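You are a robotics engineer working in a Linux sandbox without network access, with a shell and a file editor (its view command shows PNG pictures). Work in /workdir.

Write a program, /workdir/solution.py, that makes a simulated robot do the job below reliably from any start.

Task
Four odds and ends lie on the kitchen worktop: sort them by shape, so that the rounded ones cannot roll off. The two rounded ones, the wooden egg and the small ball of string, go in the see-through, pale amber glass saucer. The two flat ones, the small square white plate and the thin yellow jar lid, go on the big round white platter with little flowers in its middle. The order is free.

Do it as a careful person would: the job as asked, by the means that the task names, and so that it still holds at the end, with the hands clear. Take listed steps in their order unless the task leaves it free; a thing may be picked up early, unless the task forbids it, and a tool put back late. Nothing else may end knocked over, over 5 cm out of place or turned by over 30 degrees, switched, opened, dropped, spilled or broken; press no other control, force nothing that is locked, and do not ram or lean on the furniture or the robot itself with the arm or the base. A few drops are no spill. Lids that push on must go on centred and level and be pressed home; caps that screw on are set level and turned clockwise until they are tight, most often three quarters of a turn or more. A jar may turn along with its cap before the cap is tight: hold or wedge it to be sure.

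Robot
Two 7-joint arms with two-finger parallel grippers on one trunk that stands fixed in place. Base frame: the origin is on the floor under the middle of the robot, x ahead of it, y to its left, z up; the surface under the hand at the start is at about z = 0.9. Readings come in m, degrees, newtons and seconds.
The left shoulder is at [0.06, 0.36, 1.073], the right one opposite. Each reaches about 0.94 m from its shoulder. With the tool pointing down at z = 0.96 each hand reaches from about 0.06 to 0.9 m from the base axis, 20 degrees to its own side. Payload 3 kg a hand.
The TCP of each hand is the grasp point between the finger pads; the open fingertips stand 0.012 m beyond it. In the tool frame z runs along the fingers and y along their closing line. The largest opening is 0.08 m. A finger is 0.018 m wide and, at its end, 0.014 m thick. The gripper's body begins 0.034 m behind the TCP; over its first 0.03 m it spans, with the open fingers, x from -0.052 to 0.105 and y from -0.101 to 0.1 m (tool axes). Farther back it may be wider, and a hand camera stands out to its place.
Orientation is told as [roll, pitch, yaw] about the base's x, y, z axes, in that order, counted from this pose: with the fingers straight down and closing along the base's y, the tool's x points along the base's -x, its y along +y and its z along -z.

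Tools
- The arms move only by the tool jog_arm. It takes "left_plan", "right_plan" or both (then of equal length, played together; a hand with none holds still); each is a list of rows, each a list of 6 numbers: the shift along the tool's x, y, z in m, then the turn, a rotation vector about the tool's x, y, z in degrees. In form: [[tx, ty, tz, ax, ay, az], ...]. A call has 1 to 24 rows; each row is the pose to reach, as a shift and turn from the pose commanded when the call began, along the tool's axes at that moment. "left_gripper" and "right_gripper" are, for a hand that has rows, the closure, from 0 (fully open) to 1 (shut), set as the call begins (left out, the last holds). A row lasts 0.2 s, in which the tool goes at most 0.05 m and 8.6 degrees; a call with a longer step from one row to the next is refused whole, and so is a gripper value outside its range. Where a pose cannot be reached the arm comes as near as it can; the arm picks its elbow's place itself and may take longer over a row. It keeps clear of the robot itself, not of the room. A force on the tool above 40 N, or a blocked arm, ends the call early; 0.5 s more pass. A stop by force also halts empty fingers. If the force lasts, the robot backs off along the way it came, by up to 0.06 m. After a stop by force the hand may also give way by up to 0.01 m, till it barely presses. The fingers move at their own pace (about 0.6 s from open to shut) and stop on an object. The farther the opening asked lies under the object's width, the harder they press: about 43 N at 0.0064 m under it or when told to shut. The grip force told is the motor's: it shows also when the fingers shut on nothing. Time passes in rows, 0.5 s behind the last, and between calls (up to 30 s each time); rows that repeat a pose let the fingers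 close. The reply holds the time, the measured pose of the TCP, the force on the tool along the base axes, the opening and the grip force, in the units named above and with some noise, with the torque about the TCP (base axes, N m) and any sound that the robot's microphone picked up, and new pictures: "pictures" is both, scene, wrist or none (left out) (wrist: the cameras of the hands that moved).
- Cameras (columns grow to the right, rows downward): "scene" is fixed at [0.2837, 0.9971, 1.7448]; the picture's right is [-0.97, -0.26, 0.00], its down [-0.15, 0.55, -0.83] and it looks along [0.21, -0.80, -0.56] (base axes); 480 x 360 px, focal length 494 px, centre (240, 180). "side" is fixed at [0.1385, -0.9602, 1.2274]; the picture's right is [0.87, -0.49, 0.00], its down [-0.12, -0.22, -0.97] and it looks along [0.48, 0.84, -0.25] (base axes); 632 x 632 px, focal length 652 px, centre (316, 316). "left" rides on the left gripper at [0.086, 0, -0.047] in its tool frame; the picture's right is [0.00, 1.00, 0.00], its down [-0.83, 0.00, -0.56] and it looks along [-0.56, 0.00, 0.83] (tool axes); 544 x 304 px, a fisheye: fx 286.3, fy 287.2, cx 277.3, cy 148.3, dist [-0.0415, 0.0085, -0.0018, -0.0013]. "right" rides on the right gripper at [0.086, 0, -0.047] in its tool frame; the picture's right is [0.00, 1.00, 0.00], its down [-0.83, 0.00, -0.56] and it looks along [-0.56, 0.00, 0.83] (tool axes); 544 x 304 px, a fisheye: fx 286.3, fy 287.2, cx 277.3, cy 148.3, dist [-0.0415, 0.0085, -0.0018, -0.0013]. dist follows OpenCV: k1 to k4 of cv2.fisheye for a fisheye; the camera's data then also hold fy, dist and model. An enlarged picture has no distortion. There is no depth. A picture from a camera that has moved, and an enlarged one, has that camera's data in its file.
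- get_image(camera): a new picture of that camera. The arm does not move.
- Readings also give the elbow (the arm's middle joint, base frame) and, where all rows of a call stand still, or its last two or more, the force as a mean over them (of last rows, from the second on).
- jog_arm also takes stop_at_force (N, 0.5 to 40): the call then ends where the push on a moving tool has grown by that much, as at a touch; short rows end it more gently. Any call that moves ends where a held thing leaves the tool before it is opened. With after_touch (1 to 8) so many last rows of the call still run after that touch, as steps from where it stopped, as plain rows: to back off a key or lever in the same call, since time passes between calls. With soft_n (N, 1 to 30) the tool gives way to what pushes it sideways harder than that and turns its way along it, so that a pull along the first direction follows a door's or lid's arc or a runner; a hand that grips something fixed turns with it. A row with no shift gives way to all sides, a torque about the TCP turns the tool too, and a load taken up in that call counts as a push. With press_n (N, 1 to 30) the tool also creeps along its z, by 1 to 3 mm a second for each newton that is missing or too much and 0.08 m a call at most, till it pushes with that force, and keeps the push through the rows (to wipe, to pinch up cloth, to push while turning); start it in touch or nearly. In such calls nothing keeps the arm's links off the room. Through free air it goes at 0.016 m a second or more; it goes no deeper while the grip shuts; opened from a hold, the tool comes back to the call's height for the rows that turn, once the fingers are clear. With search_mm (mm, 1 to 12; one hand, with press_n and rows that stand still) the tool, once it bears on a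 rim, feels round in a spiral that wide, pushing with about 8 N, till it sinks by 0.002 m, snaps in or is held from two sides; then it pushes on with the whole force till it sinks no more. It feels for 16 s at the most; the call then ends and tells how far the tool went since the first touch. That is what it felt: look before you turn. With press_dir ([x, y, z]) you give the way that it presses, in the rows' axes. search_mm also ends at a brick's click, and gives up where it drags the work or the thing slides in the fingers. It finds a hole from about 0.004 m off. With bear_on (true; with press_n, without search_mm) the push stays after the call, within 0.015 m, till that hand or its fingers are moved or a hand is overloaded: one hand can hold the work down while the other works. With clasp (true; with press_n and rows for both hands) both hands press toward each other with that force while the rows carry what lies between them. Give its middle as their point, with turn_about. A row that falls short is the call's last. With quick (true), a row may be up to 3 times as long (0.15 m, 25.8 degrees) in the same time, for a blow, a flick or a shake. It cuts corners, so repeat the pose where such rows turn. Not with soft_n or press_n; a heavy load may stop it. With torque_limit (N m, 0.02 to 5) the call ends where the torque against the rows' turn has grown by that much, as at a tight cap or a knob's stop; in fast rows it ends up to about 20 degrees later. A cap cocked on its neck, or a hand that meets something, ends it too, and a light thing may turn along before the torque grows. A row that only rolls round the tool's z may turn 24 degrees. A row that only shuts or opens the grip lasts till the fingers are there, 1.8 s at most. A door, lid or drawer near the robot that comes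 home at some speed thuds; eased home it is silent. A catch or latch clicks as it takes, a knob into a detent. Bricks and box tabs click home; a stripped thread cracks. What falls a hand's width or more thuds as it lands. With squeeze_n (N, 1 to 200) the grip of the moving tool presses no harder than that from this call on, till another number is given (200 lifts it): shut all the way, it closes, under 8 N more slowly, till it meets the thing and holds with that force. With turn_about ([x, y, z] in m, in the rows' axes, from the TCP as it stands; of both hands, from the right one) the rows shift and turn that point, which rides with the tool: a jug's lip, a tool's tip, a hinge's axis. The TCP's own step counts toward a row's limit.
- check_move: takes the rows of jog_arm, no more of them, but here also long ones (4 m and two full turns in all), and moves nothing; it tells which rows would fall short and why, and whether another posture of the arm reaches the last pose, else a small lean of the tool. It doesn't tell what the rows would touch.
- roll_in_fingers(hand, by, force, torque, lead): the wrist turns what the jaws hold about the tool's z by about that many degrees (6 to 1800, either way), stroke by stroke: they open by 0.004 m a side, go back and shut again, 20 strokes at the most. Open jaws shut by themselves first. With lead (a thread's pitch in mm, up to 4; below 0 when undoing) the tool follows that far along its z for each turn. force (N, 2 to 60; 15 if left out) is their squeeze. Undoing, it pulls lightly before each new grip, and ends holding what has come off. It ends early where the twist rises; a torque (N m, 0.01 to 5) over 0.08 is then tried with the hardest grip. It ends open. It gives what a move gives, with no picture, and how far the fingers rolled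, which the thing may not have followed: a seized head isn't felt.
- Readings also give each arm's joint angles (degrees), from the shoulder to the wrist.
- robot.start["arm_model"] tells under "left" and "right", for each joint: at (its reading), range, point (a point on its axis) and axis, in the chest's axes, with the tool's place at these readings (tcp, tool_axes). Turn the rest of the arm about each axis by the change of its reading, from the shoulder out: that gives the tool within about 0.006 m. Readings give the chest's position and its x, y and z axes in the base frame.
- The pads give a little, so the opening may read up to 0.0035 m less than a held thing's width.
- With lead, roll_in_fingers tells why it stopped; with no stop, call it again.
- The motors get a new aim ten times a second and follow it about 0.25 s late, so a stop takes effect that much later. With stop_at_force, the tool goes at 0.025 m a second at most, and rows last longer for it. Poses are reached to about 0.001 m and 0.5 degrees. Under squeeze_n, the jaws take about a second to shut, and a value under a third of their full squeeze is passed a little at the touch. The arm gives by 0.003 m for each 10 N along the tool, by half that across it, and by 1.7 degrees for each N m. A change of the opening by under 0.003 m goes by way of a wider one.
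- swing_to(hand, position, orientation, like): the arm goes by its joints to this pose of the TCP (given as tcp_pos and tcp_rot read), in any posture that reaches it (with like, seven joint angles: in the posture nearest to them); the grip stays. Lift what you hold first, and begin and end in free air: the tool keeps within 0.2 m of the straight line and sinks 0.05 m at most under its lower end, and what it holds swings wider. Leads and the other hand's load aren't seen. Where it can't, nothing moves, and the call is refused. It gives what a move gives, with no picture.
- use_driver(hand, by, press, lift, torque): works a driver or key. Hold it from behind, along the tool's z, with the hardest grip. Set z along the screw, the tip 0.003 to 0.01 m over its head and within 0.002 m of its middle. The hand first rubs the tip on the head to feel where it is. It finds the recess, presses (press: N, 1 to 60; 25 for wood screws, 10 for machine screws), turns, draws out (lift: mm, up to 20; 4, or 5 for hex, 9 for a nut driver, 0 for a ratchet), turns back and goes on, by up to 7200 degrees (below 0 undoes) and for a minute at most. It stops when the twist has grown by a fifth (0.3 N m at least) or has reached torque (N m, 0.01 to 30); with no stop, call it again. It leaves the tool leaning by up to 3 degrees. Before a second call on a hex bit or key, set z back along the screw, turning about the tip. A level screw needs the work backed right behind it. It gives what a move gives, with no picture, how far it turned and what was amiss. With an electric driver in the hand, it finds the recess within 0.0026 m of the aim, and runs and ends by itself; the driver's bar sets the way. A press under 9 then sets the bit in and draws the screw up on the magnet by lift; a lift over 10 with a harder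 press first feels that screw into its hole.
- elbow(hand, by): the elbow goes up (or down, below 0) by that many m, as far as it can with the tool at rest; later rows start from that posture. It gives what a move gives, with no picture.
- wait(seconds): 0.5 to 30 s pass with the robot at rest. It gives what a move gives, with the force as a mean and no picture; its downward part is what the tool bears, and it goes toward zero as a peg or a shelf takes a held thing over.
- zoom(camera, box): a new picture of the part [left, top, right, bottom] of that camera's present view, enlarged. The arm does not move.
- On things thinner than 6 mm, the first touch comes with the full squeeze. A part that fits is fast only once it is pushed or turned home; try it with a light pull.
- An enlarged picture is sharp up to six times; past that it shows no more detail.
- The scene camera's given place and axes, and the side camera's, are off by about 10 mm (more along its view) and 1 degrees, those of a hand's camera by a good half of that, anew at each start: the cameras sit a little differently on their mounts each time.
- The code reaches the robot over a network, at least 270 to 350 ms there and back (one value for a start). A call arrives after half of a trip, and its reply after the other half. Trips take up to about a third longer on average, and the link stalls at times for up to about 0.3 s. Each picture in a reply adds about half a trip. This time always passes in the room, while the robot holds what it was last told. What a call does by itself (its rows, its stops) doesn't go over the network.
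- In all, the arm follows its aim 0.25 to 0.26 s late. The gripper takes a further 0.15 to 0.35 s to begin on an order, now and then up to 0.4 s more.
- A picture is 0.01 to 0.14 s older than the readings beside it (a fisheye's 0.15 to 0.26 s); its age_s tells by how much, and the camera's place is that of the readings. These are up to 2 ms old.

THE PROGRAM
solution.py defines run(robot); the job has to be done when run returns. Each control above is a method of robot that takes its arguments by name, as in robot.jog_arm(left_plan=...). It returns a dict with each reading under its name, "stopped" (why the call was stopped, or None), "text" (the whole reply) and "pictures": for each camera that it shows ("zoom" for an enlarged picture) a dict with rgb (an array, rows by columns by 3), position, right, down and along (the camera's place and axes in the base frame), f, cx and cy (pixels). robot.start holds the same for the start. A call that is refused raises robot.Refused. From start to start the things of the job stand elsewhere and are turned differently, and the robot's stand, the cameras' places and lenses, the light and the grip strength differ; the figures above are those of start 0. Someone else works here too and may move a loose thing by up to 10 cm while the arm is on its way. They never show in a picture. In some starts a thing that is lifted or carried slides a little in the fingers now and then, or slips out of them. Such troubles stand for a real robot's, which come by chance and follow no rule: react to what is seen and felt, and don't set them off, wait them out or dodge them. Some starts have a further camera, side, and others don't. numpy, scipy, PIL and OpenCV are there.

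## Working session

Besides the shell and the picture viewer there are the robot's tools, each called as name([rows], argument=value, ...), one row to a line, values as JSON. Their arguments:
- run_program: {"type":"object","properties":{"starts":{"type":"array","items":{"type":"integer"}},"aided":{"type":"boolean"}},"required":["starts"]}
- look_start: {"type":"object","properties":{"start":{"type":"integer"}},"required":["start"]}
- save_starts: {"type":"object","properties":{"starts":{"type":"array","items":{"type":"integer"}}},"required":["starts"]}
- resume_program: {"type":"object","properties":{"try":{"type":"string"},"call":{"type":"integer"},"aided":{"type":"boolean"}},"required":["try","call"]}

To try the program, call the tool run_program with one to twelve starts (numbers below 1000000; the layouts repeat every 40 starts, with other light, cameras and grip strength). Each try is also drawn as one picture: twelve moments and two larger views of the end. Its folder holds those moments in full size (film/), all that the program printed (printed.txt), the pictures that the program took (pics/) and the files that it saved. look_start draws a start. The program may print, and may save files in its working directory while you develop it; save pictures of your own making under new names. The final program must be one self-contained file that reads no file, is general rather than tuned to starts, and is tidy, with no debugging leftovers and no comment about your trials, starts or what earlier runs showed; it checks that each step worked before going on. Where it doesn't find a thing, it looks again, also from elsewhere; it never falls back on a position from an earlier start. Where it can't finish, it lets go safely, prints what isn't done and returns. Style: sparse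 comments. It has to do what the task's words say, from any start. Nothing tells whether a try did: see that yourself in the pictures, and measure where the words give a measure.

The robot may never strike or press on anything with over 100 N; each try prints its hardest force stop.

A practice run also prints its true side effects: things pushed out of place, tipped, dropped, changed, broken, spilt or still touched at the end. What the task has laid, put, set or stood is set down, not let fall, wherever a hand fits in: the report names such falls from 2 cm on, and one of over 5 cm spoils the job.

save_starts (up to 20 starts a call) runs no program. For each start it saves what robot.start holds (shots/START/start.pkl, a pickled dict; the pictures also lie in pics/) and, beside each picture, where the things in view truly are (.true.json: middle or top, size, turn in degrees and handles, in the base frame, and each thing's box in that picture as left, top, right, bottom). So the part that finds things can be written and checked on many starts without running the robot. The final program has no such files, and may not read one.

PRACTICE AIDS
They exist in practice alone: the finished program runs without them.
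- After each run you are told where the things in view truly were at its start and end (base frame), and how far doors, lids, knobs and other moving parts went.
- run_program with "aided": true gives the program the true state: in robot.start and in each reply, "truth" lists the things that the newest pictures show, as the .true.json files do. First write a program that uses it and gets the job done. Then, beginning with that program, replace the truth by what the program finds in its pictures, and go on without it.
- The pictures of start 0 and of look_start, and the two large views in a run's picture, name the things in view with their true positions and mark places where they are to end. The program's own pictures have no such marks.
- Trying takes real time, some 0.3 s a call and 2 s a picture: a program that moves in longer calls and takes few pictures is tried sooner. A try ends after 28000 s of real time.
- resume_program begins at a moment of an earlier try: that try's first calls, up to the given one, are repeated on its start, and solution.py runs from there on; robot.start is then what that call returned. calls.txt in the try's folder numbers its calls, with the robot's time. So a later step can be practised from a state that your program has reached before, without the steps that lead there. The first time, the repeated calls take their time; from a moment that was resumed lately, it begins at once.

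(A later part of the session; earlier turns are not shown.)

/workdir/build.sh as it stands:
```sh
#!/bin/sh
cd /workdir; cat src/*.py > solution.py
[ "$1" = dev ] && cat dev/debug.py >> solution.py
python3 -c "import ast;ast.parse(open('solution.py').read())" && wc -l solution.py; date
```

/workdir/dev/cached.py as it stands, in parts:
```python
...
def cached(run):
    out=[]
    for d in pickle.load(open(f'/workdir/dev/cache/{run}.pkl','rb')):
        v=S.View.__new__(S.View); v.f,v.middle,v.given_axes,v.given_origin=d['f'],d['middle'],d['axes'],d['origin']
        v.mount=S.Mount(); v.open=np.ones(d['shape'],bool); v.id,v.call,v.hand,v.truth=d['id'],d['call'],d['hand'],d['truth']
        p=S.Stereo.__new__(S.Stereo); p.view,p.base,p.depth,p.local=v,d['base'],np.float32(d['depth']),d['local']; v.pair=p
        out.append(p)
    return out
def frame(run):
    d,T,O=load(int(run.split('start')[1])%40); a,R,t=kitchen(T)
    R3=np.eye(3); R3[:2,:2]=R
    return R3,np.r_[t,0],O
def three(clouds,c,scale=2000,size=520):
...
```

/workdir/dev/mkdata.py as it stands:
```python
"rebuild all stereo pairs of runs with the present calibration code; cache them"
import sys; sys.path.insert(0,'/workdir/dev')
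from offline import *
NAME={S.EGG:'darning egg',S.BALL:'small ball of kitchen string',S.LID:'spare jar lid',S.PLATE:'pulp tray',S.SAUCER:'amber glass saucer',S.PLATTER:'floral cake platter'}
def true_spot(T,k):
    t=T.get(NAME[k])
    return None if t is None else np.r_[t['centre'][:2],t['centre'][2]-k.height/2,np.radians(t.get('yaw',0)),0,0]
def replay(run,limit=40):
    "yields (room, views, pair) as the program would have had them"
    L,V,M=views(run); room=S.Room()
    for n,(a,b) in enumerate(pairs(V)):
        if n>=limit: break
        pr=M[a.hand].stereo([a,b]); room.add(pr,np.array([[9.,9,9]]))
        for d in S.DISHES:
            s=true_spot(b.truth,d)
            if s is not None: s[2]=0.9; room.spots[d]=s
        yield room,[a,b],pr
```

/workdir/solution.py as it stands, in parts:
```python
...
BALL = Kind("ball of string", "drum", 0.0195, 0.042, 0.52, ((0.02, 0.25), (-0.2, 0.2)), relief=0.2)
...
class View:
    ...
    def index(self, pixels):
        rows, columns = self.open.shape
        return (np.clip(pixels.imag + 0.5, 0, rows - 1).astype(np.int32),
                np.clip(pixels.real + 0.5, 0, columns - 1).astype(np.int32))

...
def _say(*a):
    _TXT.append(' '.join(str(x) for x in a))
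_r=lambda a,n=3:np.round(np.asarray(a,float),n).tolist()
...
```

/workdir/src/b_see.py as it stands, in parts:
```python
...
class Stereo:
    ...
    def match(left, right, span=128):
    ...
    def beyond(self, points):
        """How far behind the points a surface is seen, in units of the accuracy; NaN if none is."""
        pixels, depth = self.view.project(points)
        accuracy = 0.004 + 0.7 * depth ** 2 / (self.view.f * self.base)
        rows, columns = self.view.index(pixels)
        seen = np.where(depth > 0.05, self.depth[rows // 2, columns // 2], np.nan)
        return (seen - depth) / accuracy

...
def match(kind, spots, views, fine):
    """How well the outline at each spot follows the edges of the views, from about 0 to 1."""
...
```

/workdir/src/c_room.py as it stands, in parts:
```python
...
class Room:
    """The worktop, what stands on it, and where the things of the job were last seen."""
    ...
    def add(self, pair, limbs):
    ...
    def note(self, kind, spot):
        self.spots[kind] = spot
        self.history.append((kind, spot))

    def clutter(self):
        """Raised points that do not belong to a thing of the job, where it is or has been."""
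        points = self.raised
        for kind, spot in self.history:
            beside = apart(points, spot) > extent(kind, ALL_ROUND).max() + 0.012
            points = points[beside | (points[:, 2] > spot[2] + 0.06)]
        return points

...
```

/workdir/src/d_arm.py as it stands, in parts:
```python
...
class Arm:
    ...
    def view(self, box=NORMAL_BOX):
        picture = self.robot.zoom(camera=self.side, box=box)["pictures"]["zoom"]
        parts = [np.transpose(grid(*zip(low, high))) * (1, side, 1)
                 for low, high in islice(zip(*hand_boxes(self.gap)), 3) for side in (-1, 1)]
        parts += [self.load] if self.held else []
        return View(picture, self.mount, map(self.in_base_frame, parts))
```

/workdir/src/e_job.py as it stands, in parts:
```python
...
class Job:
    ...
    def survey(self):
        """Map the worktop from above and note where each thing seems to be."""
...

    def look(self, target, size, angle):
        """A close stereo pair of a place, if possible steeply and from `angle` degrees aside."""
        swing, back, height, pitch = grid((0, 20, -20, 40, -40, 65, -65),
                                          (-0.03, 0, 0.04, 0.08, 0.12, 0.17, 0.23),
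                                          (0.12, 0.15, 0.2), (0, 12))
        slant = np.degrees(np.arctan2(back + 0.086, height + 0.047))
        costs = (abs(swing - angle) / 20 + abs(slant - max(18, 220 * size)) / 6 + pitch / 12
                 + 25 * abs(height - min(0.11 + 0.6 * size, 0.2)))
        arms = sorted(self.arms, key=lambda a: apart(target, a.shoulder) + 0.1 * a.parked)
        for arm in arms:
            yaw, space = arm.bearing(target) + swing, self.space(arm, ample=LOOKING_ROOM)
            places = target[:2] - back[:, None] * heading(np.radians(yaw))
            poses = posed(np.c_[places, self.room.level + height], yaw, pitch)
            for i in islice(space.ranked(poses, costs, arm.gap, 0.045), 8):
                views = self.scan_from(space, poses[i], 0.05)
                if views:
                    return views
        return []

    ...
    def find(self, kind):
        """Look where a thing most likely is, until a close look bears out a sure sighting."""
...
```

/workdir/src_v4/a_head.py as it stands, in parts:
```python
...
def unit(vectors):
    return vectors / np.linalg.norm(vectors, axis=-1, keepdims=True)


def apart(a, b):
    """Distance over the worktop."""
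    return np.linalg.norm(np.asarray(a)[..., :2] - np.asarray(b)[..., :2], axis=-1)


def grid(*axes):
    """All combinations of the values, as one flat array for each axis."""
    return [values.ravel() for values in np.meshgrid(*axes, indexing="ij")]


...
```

```bash
cd /workdir/dev && cat >> cached.py <<'EOF'
TIP=np.array([0.812,-0.0725,0.996])
def cone():
    ax=S.unit(np.array([0.858,0.016,0.975])-TIP); u=S.unit(np.cross(ax,S.UP)); w=np.cross(ax,u)
    return np.array([TIP+ax*s+(0.003+0.42*s)*(np.cos(a)*u+np.sin(a)*w) for s in np.arange(0,0.056,0.004) for a in np.arange(0,6.28,0.4)])
def room_of(run,upto=999):
    room=S.Room()
    for p in cached(run):
        if p.view.id<=upto: room.add(p,np.array([[9.,9,9]])); last=p
    for k in (*S.DISHES,*S.GOALS):
        for p in room.pairs:
            s=true_spot(p.view.truth,k)
            if s is not None and (k not in room.spots or S.apart(s,room.spots[k])>0.005): room.note(k,s)
    return room
EOF
cat > t_unk.py <<'EOF'
from cached import *
rows=[]
for a in sys.argv[1:]:
    run,upto=a.split(':'); R,t,O=frame(run); room=room_of(run,int(upto)); C=room.clutter()
    G=np.transpose(S.grid(np.arange(0.70,1.02,0.008),np.arange(-0.3,0.16,0.008),np.arange(0.935,1.09,0.008)))@R.T+t
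    B=np.array([p.beyond(G) for p in room.pairs]); free=(B>1.5).sum(0)
    tall=C[C[:,2]>0.935]; d=S.cKDTree(tall).query(G)[0]
    U=G[(free==0)&(d<0.045)]
    K=cone()@R.T+t
    print(run,len(C),len(U),'tip to clutter',S.cKDTree(C).query(K)[0].max().round(3),'to unknown',S.cKDTree(np.r_[C,U]).query(K)[0].max().round(3))
    k=lambda P:(P-t)@R
    sel=lambda P:P[(P[:,0]<0.93)]
    rows.append(three([(sel(k(U)),(190,190,190)),(sel(k(C)),None),(cone()[:64],(255,0,255))],np.array([0.84,-0.06,0.97]),1500))
cv2.imwrite('/workdir/view/a.png',np.vstack(rows))
EOF
python3 t_unk.py 012_start112:43 011_start72:40 012_start50:41
```

```text
012_start112 17366 6110 tip to clutter 0.063 to unknown 0.021
011_start72 18611 6060 tip to clutter 0.033 to unknown 0.009
012_start50 20768 3778 tip to clutter 0.034 to unknown 0.019
```

View /workdir/view/a.png

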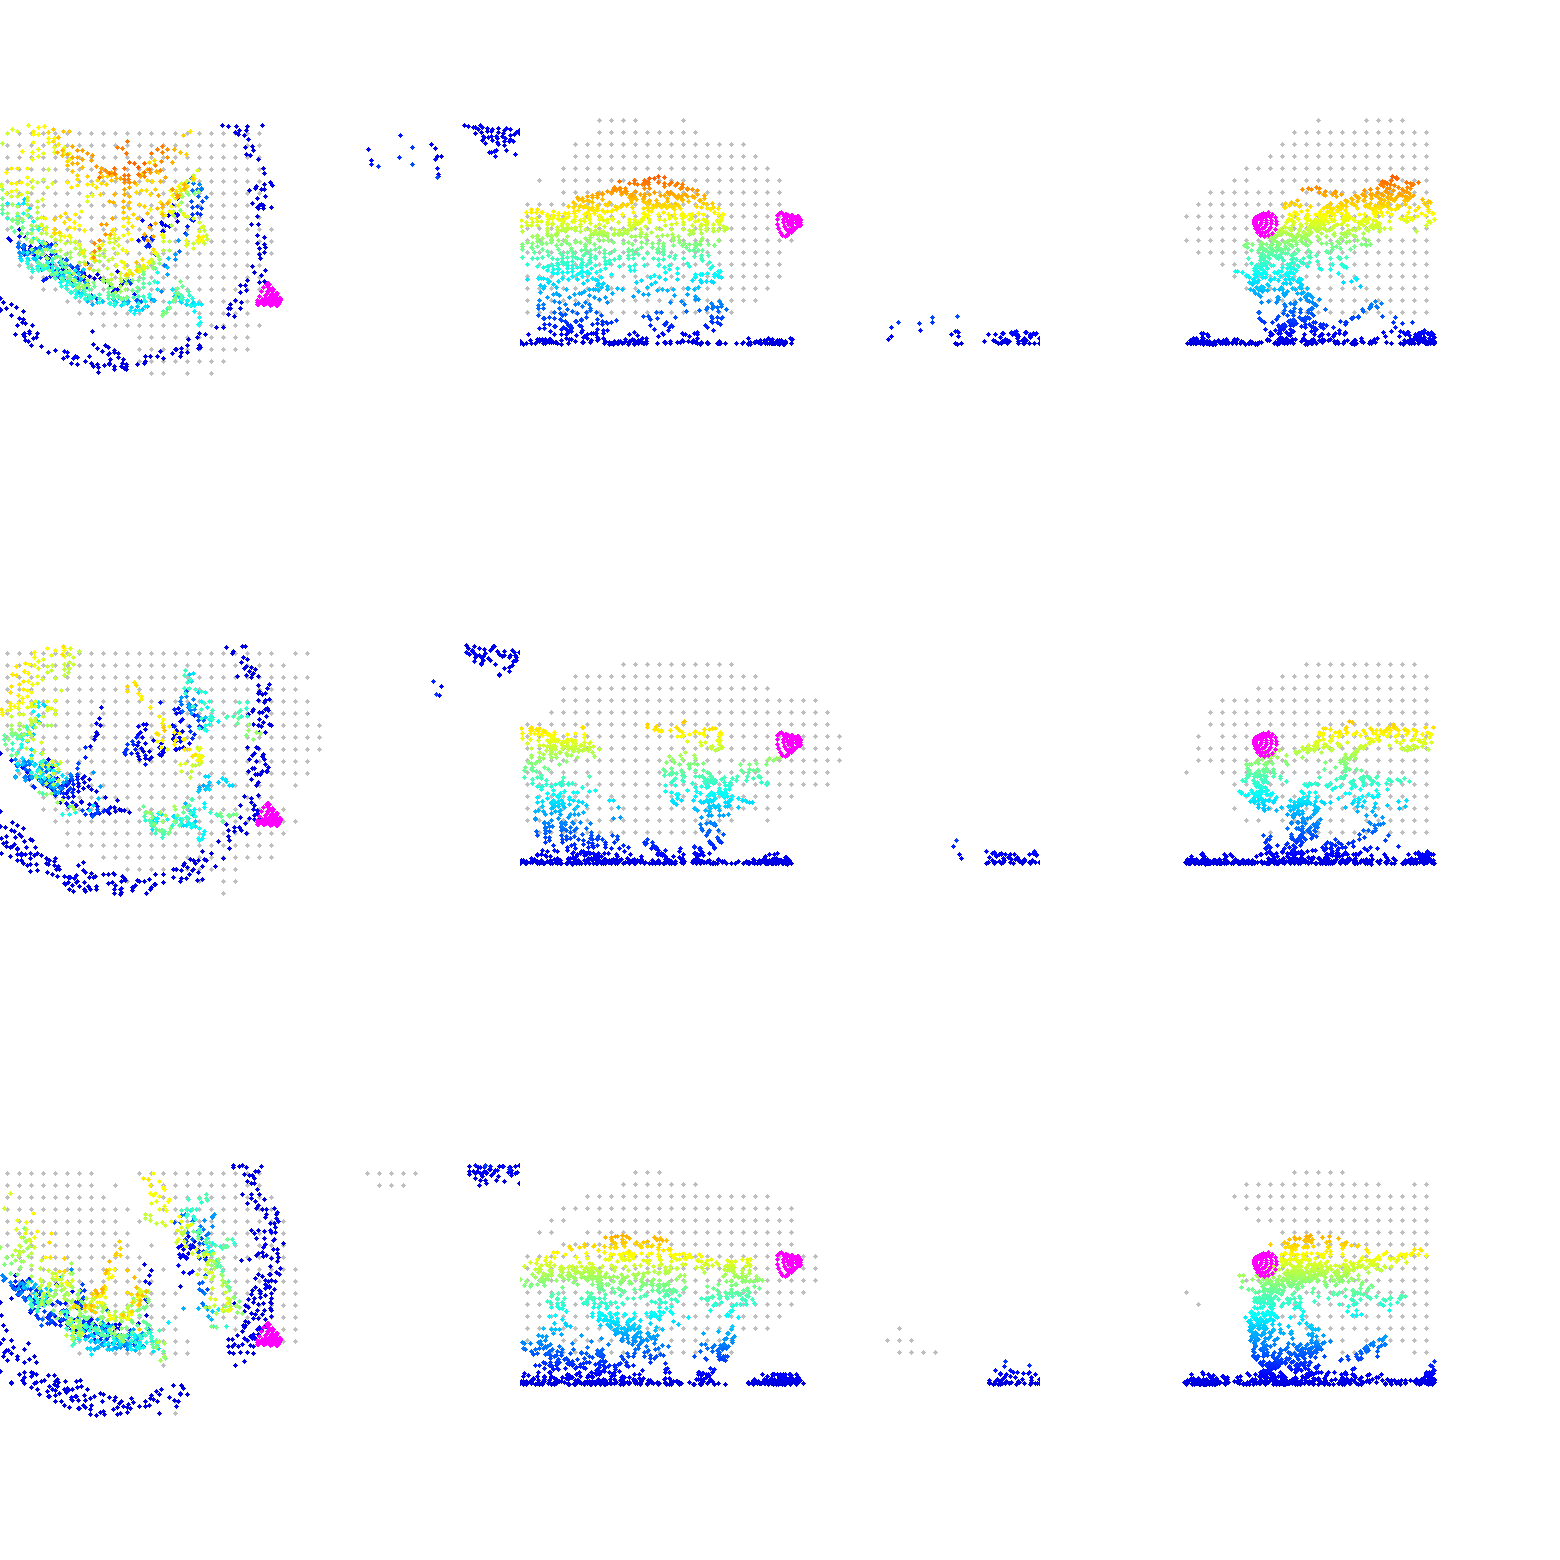

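```bash
cd /workdir && cat > dev/t_slip.py <<'EOF'
import glob,re,sys,ast
for f in sorted(sum((glob.glob(f'runs/{p}_*/trace.txt') for p in sys.argv[1:]),[])):
    L=open(f).read().split('\n'); out=[]
    for i,l in enumerate(L):
        if l.startswith('pick'):
            kind=re.search(r'(plate|lid|egg|ball)',l).group(1); gaps=[]; res='-'; z0=None; t0=None
            pz=float(re.search(r'\[[^\]]*, ([\d.]+)\]',l).group(1))
            for j in range(i+1,len(L)):
                m=L[j]
                g=re.match(r'   #\d+ t([\d.]+) \w n(\d+) (\[.*?\]) (\[.*?\]) gap ([\d.-]+) ([\d.-]+)',m)
                if m.startswith('set_down'): sz=float(re.search(r'\[[^\]]*, ([\d.]+)\]',m).group(1))
                if g:
                    z=ast.literal_eval(g.group(3))[2]
                    if "'gripper': 1.0" in m and z0 is None: z0=z; t0=float(g.group(1)); F=g.group(6)
                    if z0: gaps.append(float(g.group(5))*1000)
                    if z0 and ('left the tool' in m or gaps[-1]<1): res=f'SLIP(z{(z-z0)*1000:.0f})'; break
                    if z0 and 'TOUCH' in m: res=f'dz{((z-sz)-(z0-pz))*1000:+.1f}'; gaps.pop(); break
                if m.startswith(('inspect','transfer')): break
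            if z0:
                gg=[x for x in gaps if x>1]
                out.append(f"{kind} {res} g{gg[0]:.1f}"+(f">{gg[-1]:.1f}" if abs(gg[-1]-gg[0])>0.5 else ''))
    print(f[5:-10],'F',F,' | '.join(out))
EOF
python3 dev/t_slip.py 007 008 009 010 011 012
```

```text
Traceback (most recent call last):
  File "/workdir/dev/t_slip.py", line 7, in <module>
    pz=float(re.search(r'\[[^\]]*, ([\d.]+)\]',l).group(1))
             ^^^^^^^^^^^^^^^^^^^^^^^^^^^^^^^^^^^^^^^^^^
AttributeError: 'NoneType' object has no attribute 'group'
```

```bash
cd /workdir && python3 dev/t_slip.py 008 009 010 011 012
```

```text
008_start1 F 21.5 plate dz+0.2 g4.3 | lid dz-0.4 g76.8 | ball dz+0.0 g38.5 | egg dz-0.2 g41.0 | egg dz+32.5 g41.0 | ball dz-1.2 g41.2
008_start10 F 21.5 
008_start2 F 23.0 plate dz+0.3 g4.2 | lid dz+0.0 g76.3 | lid dz-0.2 g76.3 | egg dz-0.2 g40.0 | ball dz+0.0 g38.5
009_start1 F 20.8 plate dz-0.1 g4.2 | lid dz-0.1 g76.8 | egg dz+0.1 g41.4 | ball dz-0.1 g38.5
009_start10 F 22.8 plate dz+0.0 g4.4 | lid dz+0.1 g76.6 | lid dz-0.1 g76.9 | egg dz+0.2 g41.1 | ball dz+1.2 g39.4>38.8
009_start11 F 20.8 plate SLIP(z47) g4.1 | plate dz+1.8 g4.3 | lid SLIP(z45) g76.7>66.7 | lid dz+2.8 g76.4 | egg dz+0.0 g41.0 | ball dz-0.2 g38.9
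009_start24 F 21.1 plate dz+0.1 g4.1 | ball dz-0.1 g38.4 | egg dz-0.1 g41.6 | lid dz-0.1 g76.5
009_start32 F 23.1 plate dz-0.1 g4.1 | lid dz+0.1 g76.3 | lid dz+0.1 g76.4 | egg dz-0.1 g41.4 | ball dz+0.3 g38.7
009_start35 F 21.1 plate dz+0.4 g3.9 | lid dz-0.3 g76.1 | lid dz+7.0 g76.5 | egg dz-0.3 g42.0 | ball dz+0.0 g38.9
010_start11 F 21.4 plate dz+0.0 g4.3 | lid dz+10.1 g76.9 | lid dz-0.1 g76.2 | egg dz-0.3 g40.4 | ball dz-0.6 g38.8
010_start37 F 22.6 plate dz+0.3 g4.1 | lid dz+0.5 g76.5 | egg dz+0.1 g41.0 | ball SLIP(z46) g38.7 | ball dz+0.1 g38.5Traceback (most recent call last):
  File "/workdir/dev/t_slip.py", line 21, in <module>
    out.append(f"{kind} {res} g{gg[0]:.1f}"+(f">{gg[-1]:.1f}" if abs(gg[-1]-gg[0])>0.5 else ''))
                                ~~^^^
IndexError: list index out of range
```

```bash
cd /workdir && sed -i 's/gg=\[x for x in gaps if x>1\]/gg=[x for x in gaps if x>1] or [0]/' dev/t_slip.py && python3 dev/t_slip.py 011 012; grep -n "pick.*lid" -A16 runs/010_start11/trace.txt | head -20| cut -c1-200; grep -n "pick.*plate" -A10 runs/012_start112/trace.txt | head -12| cut -c1-200;  grep -n "pick.*plate" -A10 runs/011_start40/trace.txt | head -12| cut -c1-200
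```

```text
011_start40 F 26.6 plate SLIP(z0) g0.0 | plate dz-0.1 g3.9 | lid dz-0.1 g76.6 | lid dz+5.2 g76.6 | egg dz+0.8 g41.1 | ball dz-0.2 g38.6
011_start48 F 22.4 plate dz+0.0 g4.0 | lid dz-0.1 g76.5 | lid dz-0.1 g76.5 | egg dz+0.1 g41.2 | ball dz-0.2 g38.6
011_start53 F 26.8 plate SLIP(z47) g4.0 | lid dz+0.0 g76.4 | lid dz-0.2 g76.6 | lid dz+0.6 g76.5 | egg SLIP(z46) g40.9 | egg dz-0.2 g42.7 | ball dz-0.2 g38.7
011_start56 F 25.6 plate dz+0.2 g4.1 | lid dz+0.1 g76.9 | lid dz-0.2 g76.7 | egg dz-0.0 g41.1 | ball dz+0.0 g38.8
011_start62 F 21.7 plate dz+0.4 g4.3 | lid dz+0.1 g76.8 | egg dz-0.1 g40.1 | ball dz+0.2 g39.0
011_start64 F 24.4 plate dz+0.0 g4.0 | lid dz+0.1 g76.4 | egg dz-0.2 g41.2 | ball dz-0.1 g38.5
011_start72 F 22.7 plate dz+0.0 g4.0 | lid dz+4.3 g76.2 | lid dz+0.1 g76.7 | egg dz+0.7 g41.2 | ball dz+1.8 g38.8>37.5
012_start112 F 24.9 plate SLIP(z0) g0.0 | plate dz-0.1 g4.0 | lid dz+0.0 g76.5 | lid dz-1.3 g76.4 | egg dz+0.3 g41.5 | ball dz-0.0 g38.6
012_start41 F 30.7 plate dz-0.2 g4.0 | lid dz-0.5 g76.4 | egg SLIP(z46) g41.1 | egg dz-0.1 g40.8 | ball dz+0.2 g38.5
012_start42 F 24.0 plate dz+0.1 g4.0 | lid SLIP(z46) g76.3 | lid dz-1.0 g76.4 | lid dz+0.4 g76.7 | egg dz+0.0 g41.1 | ball dz+5.4 g38.5>37.9
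012_start45 F 26.0 plate dz-0.3 g4.2 | lid dz-0.1 g76.6 | egg SLIP(z46) g41.4 | egg SLIP(z48) g39.5 | ball dz+0.1 g38.8>38.3 | egg SLIP(z48) g42.5
012_start46 F 21.0 plate dz+0.0 g3.8 | lid dz-0.1 g76.7 | egg dz-0.2 g41.3 | ball dz-0.5 g38.7
012_start49 F 28.5 plate dz-0.2 g3.8 | lid dz+0.1 g76.6 | lid dz+3.6 g76.5>75.7 | egg SLIP(z46) g41.0 | ball dz+6.7 g38.5 | egg dz+0.1 g41.4
012_start50 F 25.6 plate dz-0.1 g4.0 | lid dz+0.3 g76.6 | lid dz+0.1 g77.0 | egg dz-0.2 g41.0 | ball dz+3.7 g38.0
012_start75 F 25.8 plate dz-0.3 g4.1 | lid dz+0.0 g76.2 | lid dz+0.4 g76.4 | egg dz+1.6 g41.8 | ball dz+0.0 g38.5
53:pick @69 t138.8 left yellow lid [0.659, 0.164, 0.914] [-18.0, 0.0, 0.0] gap 0.080 clear 0.025
54-  detect lid* v[22] 0.98 [0.66, 0.164] | -0.08 [0.651, 0.117] tint [0.39, -0.01] err [1.0, -0.0] 0.2s
55-   #71 t141.6 l n6 [0.6602, 0.1643, 0.9292] [-0.3, -0.1, -17.8] gap 0.0801 0.2 F [-0.7, -0.2, 0.2]  
56-   #72 t144.8 l n12 [0.6596, 0.1634, 0.9125] [-0.2, 0.0, -17.8] gap 0.0801 0.1 F [0.2, -0.9, 0.0] {'t_force': 3.5} row 11 TOUCH
57-   #73 t146.2 l n3 [0.6595, 0.1634, 0.9136] [-0.3, -0.1, -17.8] gap 0.0801 0.1 F [-0.3, 0.5, 0.0]  
58-   #74 t148.6 l n3 [0.6598, 0.1642, 0.9133] [-0.3, -0.1, -17.8] gap 0.0769 20.3 F [-0.8, -0.2, -0.2] {'gripper': 1.0} 
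59-   #75 t150.7 l n6 [0.6599, 0.1641, 0.9593] [-0.3, -0.1, -17.9] gap 0.0769 21.6 F [-0.7, 0.0, -0.6]  
60-   #77 t153.5 l n7 [0.6673, 0.092, 0.9599] [-0.2, 0.1, -18.2] gap 0.0769 21.0 F [0.0, 0.0, 0.1]  
61-set_down @77 t153.5 [0.668, 0.093, 0.914] [-18.0, 0.0, 0.0] spot [0.668, 0.093, 0.9, 0.0, 0.0, 0.0] clear 0.025
62-   #78 t156.4 l n18 [0.6679, 0.0924, 0.9234] [-0.2, 0.0, -18.3] gap 0.0271 0.0 F [-0.8, 0.9, 1.3] {'t_force': 3.5} row 10 TOUCH
63-SETBACK the yellow lid is not in the fingers
64-let_go @78 t156.4 
65-   #79 t157.9 l n3 [0.668, 0.0923, 0.9235] [-0.2, 0.0, -18.3] gap 0.0002 16.6 F [0.3, 0.2, 0.2] {'gripper': 1.0} 
66-   #80 t160.1 l n3 [0.6681, 0.0923, 0.9232] [-0.2, -0.1, -18.2] gap 0.0798 0.1 F [-0.3, -0.7, -0.3] {'gripper': 0.0} 
67-   #81 t162.5 l n8 [0.668, 0.0917, 0.9779] [-0.2, -0.1, -18.2] gap 0.0798 0.1 F [0.6, -0.2, 0.0]  
68-transfer @81 t162.5 yellow lid level 0.8995 l[-2.0, -1.3, -0.6] r[-5.5, -2.9, 10.0]
69-   #83 t165.8 l n10 [0.7042, 0.0756, 1.018] [-0.1, 0.3, 16.2] gap 0.0798 0.0 F [0.0, 0.2, 0.1]  
--
75:pick @91 t183.4 right yellow lid [0.669, 0.091, 0.914] [37.0, 0.0, 0.0] gap 0.080 clear 0.025
76-  detect lid* v[25] 1.00 [0.668, 0.089] | -0.12 [0.622, 0.057] tint [0.47, 0.24] err [-0.0, -2.0] 0.2s
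29:pick @43 t99.4 right square plate [0.656, -0.165, 0.919] [4.0, 0.0, 0.0] gap 0.026 clear 0.025
30-  detect plate* v[16] 0.91 [0.657, -0.213] tint [-0.05, -0.07] err [-2.0, -1.0] 0.5s
31-   #45 t102.8 r n6 [0.6574, -0.1648, 0.9317] [0.1, -0.1, 3.8] gap 0.0259 0.0 F [0.8, 0.5, -0.1]  
32-   #46 t105.6 r n12 [0.6576, -0.1646, 0.9221] [0.1, 0.0, 3.8] gap 0.0259 0.0 F [0.4, 0.6, 0.1] {'t_force': 3.5} row 10 TOUCH
33-   #47 t107.2 r n3 [0.6573, -0.1638, 0.9235] [0.1, -0.1, 3.8] gap 0.0259 0.0 F [0.5, 0.1, 0.8]  
34-   #48 t110.1 r n3 [0.6573, -0.164, 0.9235] [0.1, -0.1, 3.8] gap 0.0001 25.5 F [-0.1, 0.6, -0.5] {'gripper': 1.0} 
35-SETBACK the square plate is not in the fingers
36-let_go @48 t110.1 
37-   #49 t111.7 r n3 [0.6573, -0.164, 0.9235] [0.1, -0.1, 3.8] gap 0.0001 25.2 F [-0.3, -0.5, -0.4] {'gripper': 1.0} 
38-   #50 t113.8 r n3 [0.6573, -0.164, 0.9235] [0.1, -0.1, 3.8] gap 0.0257 0.0 F [0.5, 0.1, -1.2] {'gripper': 0.68} 
39-   #51 t116.3 r n8 [0.6575, -0.1651, 0.9794] [0.1, -0.1, 3.8] gap 0.0257 0.1 F [-0.8, 0.2, 0.1]  
--
37:pick @57 t155.4 right square plate [0.599, -0.163, 0.919] [0.0, 0.0, 0.0] gap 0.026 clear 0.025
38-  detect plate* v[20] 0.99 [0.598, -0.21] tint [-0.05, -0.08] err [-2.0, -0.0] 0.5s
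39-   #59 t158.7 r n6 [0.5991, -0.1634, 0.9351] [-0.1, -0.2, 0.1] gap 0.0259 0.1 F [-0.4, 0.5, -0.5]  
40-   #60 t162.1 r n12 [0.5993, -0.1637, 0.9125] [-0.1, -0.2, 0.2] gap 0.0259 0.1 F [0.0, -0.3, 0.2] {'t_force': 3.5} 
41-   #61 t163.6 r n3 [0.5993, -0.1637, 0.9124] [-0.1, -0.2, 0.1] gap 0.0259 0.1 F [0.6, -0.5, -0.9]  
42-   #62 t165.7 r n3 [0.5985, -0.1638, 0.9125] [-0.2, 0.3, 0.1] gap 0.0002 25.1 F [0.2, -0.1, -1.2] {'gripper': 1.0} 
43-SETBACK the square plate is not in the fingers
44-let_go @62 t165.7 
45-   #63 t167.1 r n3 [0.5985, -0.1638, 0.9125] [-0.2, 0.3, 0.1] gap 0.0002 25.5 F [0.4, 0.8, 0.8] {'gripper': 1.0} 
46-   #64 t169.0 r n3 [0.5985, -0.1638, 0.9125] [-0.2, 0.3, 0.1] gap 0.0259 0.0 F [0.1, -0.1, -0.7] {'gripper': 0.68} 
47-   #65 t171.5 r n8 [0.5986, -0.1632, 0.9677] [-0.1, 0.1, 0.1] gap 0.0259 0.0 F [0.8, -0.2, 1.1]  
--
```

```bash
cd /workdir && for r in 012_start112 011_start40; do grep -v "^   #" runs/$r/trace.txt | sed 's/ tint \[[^]]*\]//' | grep -A9 -m1 "^pick.*plate" | cut -c1-140; done; grep -h "pick.*plate" -A5 runs/01[12]*/trace.txt | grep -E "TOUCH|^pick" | sed 's/gap.*//' | awk '/^pick/{z=$9} !/^pick/{printf "%s>%s ", z, $7}'
```

```text
pick @43 t99.4 right square plate [0.656, -0.165, 0.919] [4.0, 0.0, 0.0] gap 0.026 clear 0.025
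  detect plate* v[16] 0.91 [0.657, -0.213] err [-2.0, -1.0] 0.5s
SETBACK the square plate is not in the fingers
let_go @48 t110.1 
transfer @51 t116.3 square plate level 0.8999 l[-3.4, 2.6, -0.0] r[0.4, 3.2, 1.4]
  detect plate v[17, 18] 0.80 [0.706, -0.187] | 0.30 [0.698, -0.333] err [0.0, -0.0] 1.5s
  detect plate v[17, 18] 0.80 [0.706, -0.187] | 0.37 [0.805, -0.182] err [0.0, -0.0] 2.0s
  detect plate v[19, 20] 0.77 [0.706, -0.189] | 0.25 [0.739, -0.31] err [0.0, -2.0] 1.7s
pick @63 t144.6 right square plate [0.703, -0.142, 0.919] [4.0, 0.0, 0.0] gap 0.026 clear 0.025
  detect plate* v[21] 0.91 [0.706, -0.187] err [-0.0, 0.0] 0.5s
pick @57 t155.4 right square plate [0.599, -0.163, 0.919] [0.0, 0.0, 0.0] gap 0.026 clear 0.025
  detect plate* v[20] 0.99 [0.598, -0.21] err [-2.0, -0.0] 0.5s
SETBACK the square plate is not in the fingers
let_go @62 t165.7 
transfer @65 t171.5 square plate level 0.9001 l[2.0, -4.5, -5.4] r[0.5, -1.4, 2.1]
  detect plate v[21, 22] 0.79 [0.66, -0.207] err [-1.0, -2.0] 1.6s
  detect plate v[21, 22] 0.79 [0.66, -0.207] | 0.34 [0.637, -0.341] err [-1.0, -2.0] 2.0s
  detect plate v[23, 24] 0.80 [0.66, -0.205] | 0.26 [0.661, -0.322] err [-1.0, -0.0] 1.9s
pick @77 t199.7 right square plate [0.661, -0.158, 0.919] [-1.0, 0.0, 0.0] gap 0.026 clear 0.025
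  detect plate* v[25] 0.98 [0.66, -0.206] err [-1.0, -1.0] 0.5s
0.919]>0.9173] 0.919]>0.9174] 0.919]>0.9172] 0.918]>0.9172] 0.918]>0.9172] 0.919]>0.9172] 0.919]>0.9172] 0.919]>0.9221] 0.919]>0.9174] 0.918]>0.9173] 0.919]>0.9173] 0.918]>0.9173] 0.919]>0.917] 0.919]>0.9173] 0.918]>0.9173] 0.919]>0.9173] 
```

```bash
cd /workdir && cp -r src src_v5 && python3 - <<'EOF'
import re
p='src/e_job.py'; s=open(p).read()
old=s[s.index("    def look(self, target, size, angle):"):s.index("        arms = sorted(self.arms, key=lambda a: apart(target, a.shoulder)")]
new='''    def look(self, target, size, angle, rise=0.0):
        """A close stereo pair of a place `rise` above the worktop, from `angle` degrees aside."""
        swing, back, height, pitch = grid((0, 20, -20, 40, -40, 65, -65),
                                          (-0.03, 0, 0.04, 0.08, 0.12, 0.17, 0.23),
                                          (0.12, 0.15, 0.2), (0, 12, 24))
        slant = np.degrees(np.arctan2(back + 0.086, height - rise + 0.047))
        behind_fingers = np.maximum(0, slant - pitch - 40)
        costs = (abs(swing - angle) / 20 + (abs(slant - max(18, 220 * size)) + behind_fingers) / 6
                 + pitch / 12 + 25 * abs(height - rise - min(0.11 + 0.6 * size, 0.2)))
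'''
s=s.replace(old,new); open(p,'w').write(s)
EOF
./build.sh dev && cat >> solution.py <<'EOF'
def _work(self):
    self.survey(); self.find(BALL); spot=self.room.spots[BALL]
    for angle in (0,40,-40,65,-65):
        c=self.room.clutter(); c=c[c[:,2]>0.96]; c=c[(apart(c,spot)<0.17)&(apart(c,(0,0))<apart(spot,(0,0))+0.03)]
        tgt=(c[apart(c,spot).argmin()][:2]+spot[:2])/2
        v=self.look(tgt,0.12,angle,0.08); _say('look',angle,_r(tgt),[x.id for x in v],[_r(a.pose,2) for a in self.arms if not a.parked])
Job.work=_work
EOF
```

```text
1459 solution.py
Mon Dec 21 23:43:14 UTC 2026
```

run_program(starts=[112,72,50], aided=true)

```text
start 112: the program ran to its end; ended at 134 s after 61 calls; force stops 0; side effects: none; picture: runs/013_start112/film.png
truly, at the start (base frame, m): darning egg middle [0.802, -0.213, 0.92], turned -30.0 degrees; amber glass saucer middle [0.684, 0.069, 0.911], turned -145.0 degrees; small ball of kitchen string middle [0.923, -0.155, 0.921], turned -96.0 degrees; pulp tray middle [0.659, -0.212, 0.905], turned -86.0 degrees; floral cake platter middle [0.753, -0.428, 0.911], turned -180.0 degrees; spare jar lid middle [0.637, 0.311, 0.905], turned -84.0 degrees; dishwasher programme dial middle [0.589, -0.429, 0.782], turned to 0.0 degrees (shut 0.0, open 210.0); dishwasher load dial middle [0.589, -0.149, 0.768], turned to 0.0 degrees (shut 0.0, open 90.0); upturned steel saucepan middle [0.57, -0.663, 0.962], turned 156.0 degrees; washing machine temperature dial middle [0.589, 0.139, 0.774], turned to -0.0 degrees (shut 0.0, open 210.0); washing machine programme dial middle [0.589, 0.044, 0.772], turned to -0.0 degrees (shut 0.0, open 210.0); washing machine spin dial middle [0.589, 0.214, 0.774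], turned to -0.0 degrees (shut 0.0, open 90.0); dishwasher start button middle [0.594, -0.094, 0.755], slid to -0.0 (shut 0.0, open 0.004); honey dipper middle [0.919, -0.555, 1.087], turned -140.0 degrees
truly, at the end (base frame, m): darning egg middle [0.802, -0.213, 0.92], turned -30.0 degrees; amber glass saucer middle [0.684, 0.069, 0.911], turned -145.0 degrees; small ball of kitchen string middle [0.923, -0.155, 0.921], turned -96.0 degrees; pulp tray middle [0.659, -0.212, 0.905], turned -86.0 degrees; floral cake platter middle [0.753, -0.428, 0.911], turned -180.0 degrees; spare jar lid middle [0.637, 0.311, 0.905], turned -84.0 degrees; murex shell middle [0.908, 0.016, 0.963], turned -118.0 degrees; wicker table mat middle [0.92, 0.035, 0.904], turned -180.0 degrees; red jar lid middle [1.005, -0.225, 0.911], turned -180.0 degrees; wooden cutlery tray middle [1.108, -0.024, 0.942], turned 180.0 degrees; red flower arrangement middle [1.118, -0.26, 1.096], turned 180.0 degrees; washing machine programme dial middle [0.589, 0.044, 0.772], turned to -0.0 degrees (shut 0.0, open 210.0); dishwasher start button middle [0.594, -0.094, 0.755], slid to -0.0 (shut 0.0, open 0.004); dishwasher load dial middle [0.589, -0.149, 0.768], turned to 0.0 degrees (shut 0.0, open 90.0); kitchen roll middle [1.048, -0.366, 1.082], turned 180.0 degrees; stoneware pot middle [1.122, -0.268, 0.967], turned -180.0 degrees
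truly, parts that move: dishwasher programme dial turns from 0 (shut) to 210 (open) degrees: 0 at the start, 0 to 0 on the way, 0 at the end; dishwasher load dial turns from 0 (shut) to 90 (open) degrees: 0 at the start, 0 to 0 on the way, 0 at the end; washing machine temperature dial turns from 0 (shut) to 210 (open) degrees: -0 at the start, -0 to -0 on the way, -0 at the end; washing machine programme dial turns from 0 (shut) to 210 (open) degrees: -0 at the start, -0 to -0 on the way, -0 at the end; washing machine spin dial turns from 0 (shut) to 90 (open) degrees: -0 at the start, -0 to -0 on the way, -0 at the end; dishwasher start button slides from 0 (shut) to 4 (open) mm: -0 at the start, -0 to -0 on the way, -0 at the end; washing machine start button slides from 0 (shut) to 4 (open) mm: -0 at the start, -0 to -0 on the way, -0 at the end; left tilt-out flap turns from 0 (shut) to 40 (open) degrees: -0 at the start, -0 to -0 on the way, -0 at the end
NOT done: the square plate is not seen in its place, the platter.
NOT done: the yellow lid is not seen in its place, the platter.
NOT done: the wooden egg is not seen in its place, the glass saucer.
NOT done: the ball of string is not seen in its place, the glass saucer.

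start 72: the program ran to its end; ended at 138 s after 63 calls; force stops 0; side effects: none; picture: runs/013_start72/film.png
truly, at the start (base frame, m): darning egg middle [0.802, -0.213, 0.92], turned -30.0 degrees; amber glass saucer middle [0.684, 0.069, 0.911], turned -145.0 degrees; small ball of kitchen string middle [0.923, -0.155, 0.921], turned -96.0 degrees; pulp tray middle [0.659, -0.212, 0.905], turned -86.0 degrees; floral cake platter middle [0.753, -0.428, 0.911], turned -180.0 degrees; spare jar lid middle [0.637, 0.311, 0.905], turned -84.0 degrees; murex shell middle [0.908, 0.016, 0.963], turned -118.0 degrees; upturned steel saucepan middle [0.57, -0.663, 0.962], turned 156.0 degrees; cheese cube middle [0.71, 0.44, 0.919], turned 162.0 degrees; washing machine temperature dial middle [0.589, 0.139, 0.774], turned to -0.0 degrees (shut 0.0, open 210.0); washing machine spin dial middle [0.589, 0.214, 0.774], turned to -0.0 degrees (shut 0.0, open 90.0); cheese cube middle [0.76, 0.44, 0.919], turned -171.0 degrees; wicker table mat middle [0.92, 0.035, 0.904], turned -180.0 degrees; honey dipper middle [0.919, -0.555, 1.087], turned -140.0 degrees; small cheese board middle [0.76, 0.44, 0.904], turned -90.0 degrees; washing machine programme dial middle [0.589, 0.044, 0.772], turned to -0.0 degrees (shut 0.0, open 210.0)
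truly, at the end (base frame, m): darning egg middle [0.802, -0.213, 0.92], turned -30.0 degrees; amber glass saucer middle [0.684, 0.069, 0.911], turned -145.0 degrees; small ball of kitchen string middle [0.923, -0.155, 0.921], turned -96.0 degrees; pulp tray middle [0.659, -0.212, 0.905], turned -86.0 degrees; floral cake platter middle [0.753, -0.428, 0.911], turned -180.0 degrees; spare jar lid middle [0.637, 0.311, 0.905], turned -84.0 degrees; murex shell middle [0.908, 0.016, 0.963], turned -118.0 degrees; wicker table mat middle [0.92, 0.035, 0.904], turned -180.0 degrees; red jar lid middle [1.005, -0.225, 0.911], turned -180.0 degrees; wooden cutlery tray middle [1.108, -0.024, 0.942], turned 180.0 degrees; teaspoon middle [1.108, 0.037, 0.911], turned -179.0 degrees; red flower arrangement middle [1.118, -0.26, 1.096], turned 180.0 degrees; table fork middle [1.143, 0.012, 0.911], turned -179.0 degrees; washing machine programme dial middle [0.589, 0.044, 0.772], turned to -0.0 degrees (shut 0.0, open 210.0); dishwasher start button middle [0.594, -0.094, 0.755], slid to -0.0 (shut 0.0, open 0.004); dishwasher load dial middle [0.589, -0.149, 0.768], turned to 0.0 degrees (shut 0.0, open 90.0)
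truly, parts that move: washing machine temperature dial turns from 0 (shut) to 210 (open) degrees: -0 at the start, -0 to -0 on the way, -0 at the end; washing machine spin dial turns from 0 (shut) to 90 (open) degrees: -0 at the start, -0 to -0 on the way, -0 at the end; washing machine programme dial turns from 0 (shut) to 210 (open) degrees: -0 at the start, -0 to -0 on the way, -0 at the end; cheese grater crank turns from 0 (shut) to 360 (open) degrees: -0.1 at the start, -0.1 to -0.1 on the way, -0.1 at the end; washing machine start button slides from 0 (shut) to 4 (open) mm: -0 at the start, -0 to -0 on the way, -0 at the end; left tilt-out flap turns from 0 (shut) to 40 (open) degrees: -0 at the start, -0 to -0 on the way, -0 at the end; dishwasher programme dial turns from 0 (shut) to 210 (open) degrees: 0 at the start, 0 to 0 on the way, 0 at the end; dishwasher load dial turns from 0 (shut) to 90 (open) degrees: 0 at the start, 0 to 0 on the way, 0 at the end
NOT done: the square plate is not seen in its place, the platter.
NOT done: the yellow lid is not seen in its place, the platter.
NOT done: the wooden egg is not seen in its place, the glass saucer.
NOT done: the ball of string is not seen in its place, the glass saucer.

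start 50: the program ran to its end; ended at 172 s after 81 calls; force stops 0; side effects: none; picture: runs/013_start50/film.png
truly, at the start (base frame, m): darning egg middle [0.757, -0.226, 0.92], turned 95.0 degrees; amber glass saucer middle [0.66, -0.02, 0.911], turned -176.0 degrees; small ball of kitchen string middle [0.922, -0.142, 0.921], turned -84.0 degrees; pulp tray middle [0.6, -0.21, 0.905], turned -180.0 degrees; floral cake platter middle [0.703, -0.428, 0.911], turned -180.0 degrees; spare jar lid middle [0.571, 0.293, 0.905], turned 44.0 degrees; cheese cube middle [0.66, 0.44, 0.919], turned 162.0 degrees; cheese cube middle [0.71, 0.44, 0.919], turned -171.0 degrees; murex shell middle [0.858, 0.016, 0.963], turned -118.0 degrees; small cheese board middle [0.71, 0.44, 0.904], turned -90.0 degrees; cheese cube middle [0.76, 0.44, 0.919], turned 171.0 degrees; wicker table mat middle [0.87, 0.035, 0.904], turned -180.0 degrees; cheese grater crank middle [0.737, 0.555, 1.042], turned to -0.1 degrees (shut 0.0, open 360.0); washing machine spin dial middle [0.539, 0.214, 0.774], turned to -0.0 degrees (shut 0.0, open 90.0); washing machine temperature dial middle [0.539, 0.139, 0.774], turned to -0.0 degrees (shut 0.0, open 210.0); washing machine start button middle [0.544, 0.294, 0.772], slid to -0.0 (shut 0.0, open 0.004)
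truly, at the end (base frame, m): darning egg middle [0.757, -0.226, 0.92], turned 95.0 degrees; amber glass saucer middle [0.66, -0.02, 0.911], turned -176.0 degrees; small ball of kitchen string middle [0.922, -0.142, 0.921], turned -84.0 degrees; pulp tray middle [0.6, -0.21, 0.905], turned -180.0 degrees; floral cake platter middle [0.703, -0.428, 0.911], turned -180.0 degrees; spare jar lid middle [0.571, 0.293, 0.905], turned 44.0 degrees; murex shell middle [0.858, 0.016, 0.963], turned -118.0 degrees; wicker table mat middle [0.87, 0.035, 0.904], turned -180.0 degrees; wooden cutlery tray middle [1.058, -0.024, 0.942], turned 180.0 degrees; red jar lid middle [0.955, -0.225, 0.911], turned -180.0 degrees; table fork middle [1.093, 0.012, 0.911], turned -179.0 degrees; red flower arrangement middle [1.068, -0.26, 1.096], turned 180.0 degrees; stoneware pot middle [1.072, -0.268, 0.967], turned -180.0 degrees; kitchen roll middle [0.998, -0.366, 1.082], turned 180.0 degrees; cheese cube middle [0.66, 0.44, 0.919], turned 162.0 degrees; washing machine programme dial middle [0.539, 0.044, 0.772], turned to -0.0 degrees (shut 0.0, open 210.0)
truly, parts that move: cheese grater crank turns from 0 (shut) to 360 (open) degrees: -0.1 at the start, -0.1 to -0.1 on the way, -0.1 at the end; washing machine spin dial turns from 0 (shut) to 90 (open) degrees: -0 at the start, -0 to -0 on the way, -0 at the end; washing machine temperature dial turns from 0 (shut) to 210 (open) degrees: -0 at the start, -0 to -0 on the way, -0 at the end; washing machine start button slides from 0 (shut) to 4 (open) mm: -0 at the start, -0 to -0 on the way, -0 at the end; dishwasher programme dial turns from 0 (shut) to 210 (open) degrees: 0 at the start, 0 to 0 on the way, 0 at the end;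 left tilt-out flap turns from 0 (shut) to 40 (open) degrees: -0 at the start, -0 to -0 on the way, -0 at the end; washing machine programme dial turns from 0 (shut) to 210 (open) degrees: -0 at the start, -0 to -0 on the way, -0 at the end; dishwasher load dial turns from 0 (shut) to 90 (open) degrees: 0 at the start, 0 to 0 on the way, 0 at the end
NOT done: the square plate is not seen in its place, the platter.
NOT done: the yellow lid is not seen in its place, the platter.
NOT done: the wooden egg is not seen in its place, the glass saucer.
NOT done: the ball of string is not seen in its place, the glass saucer.
```

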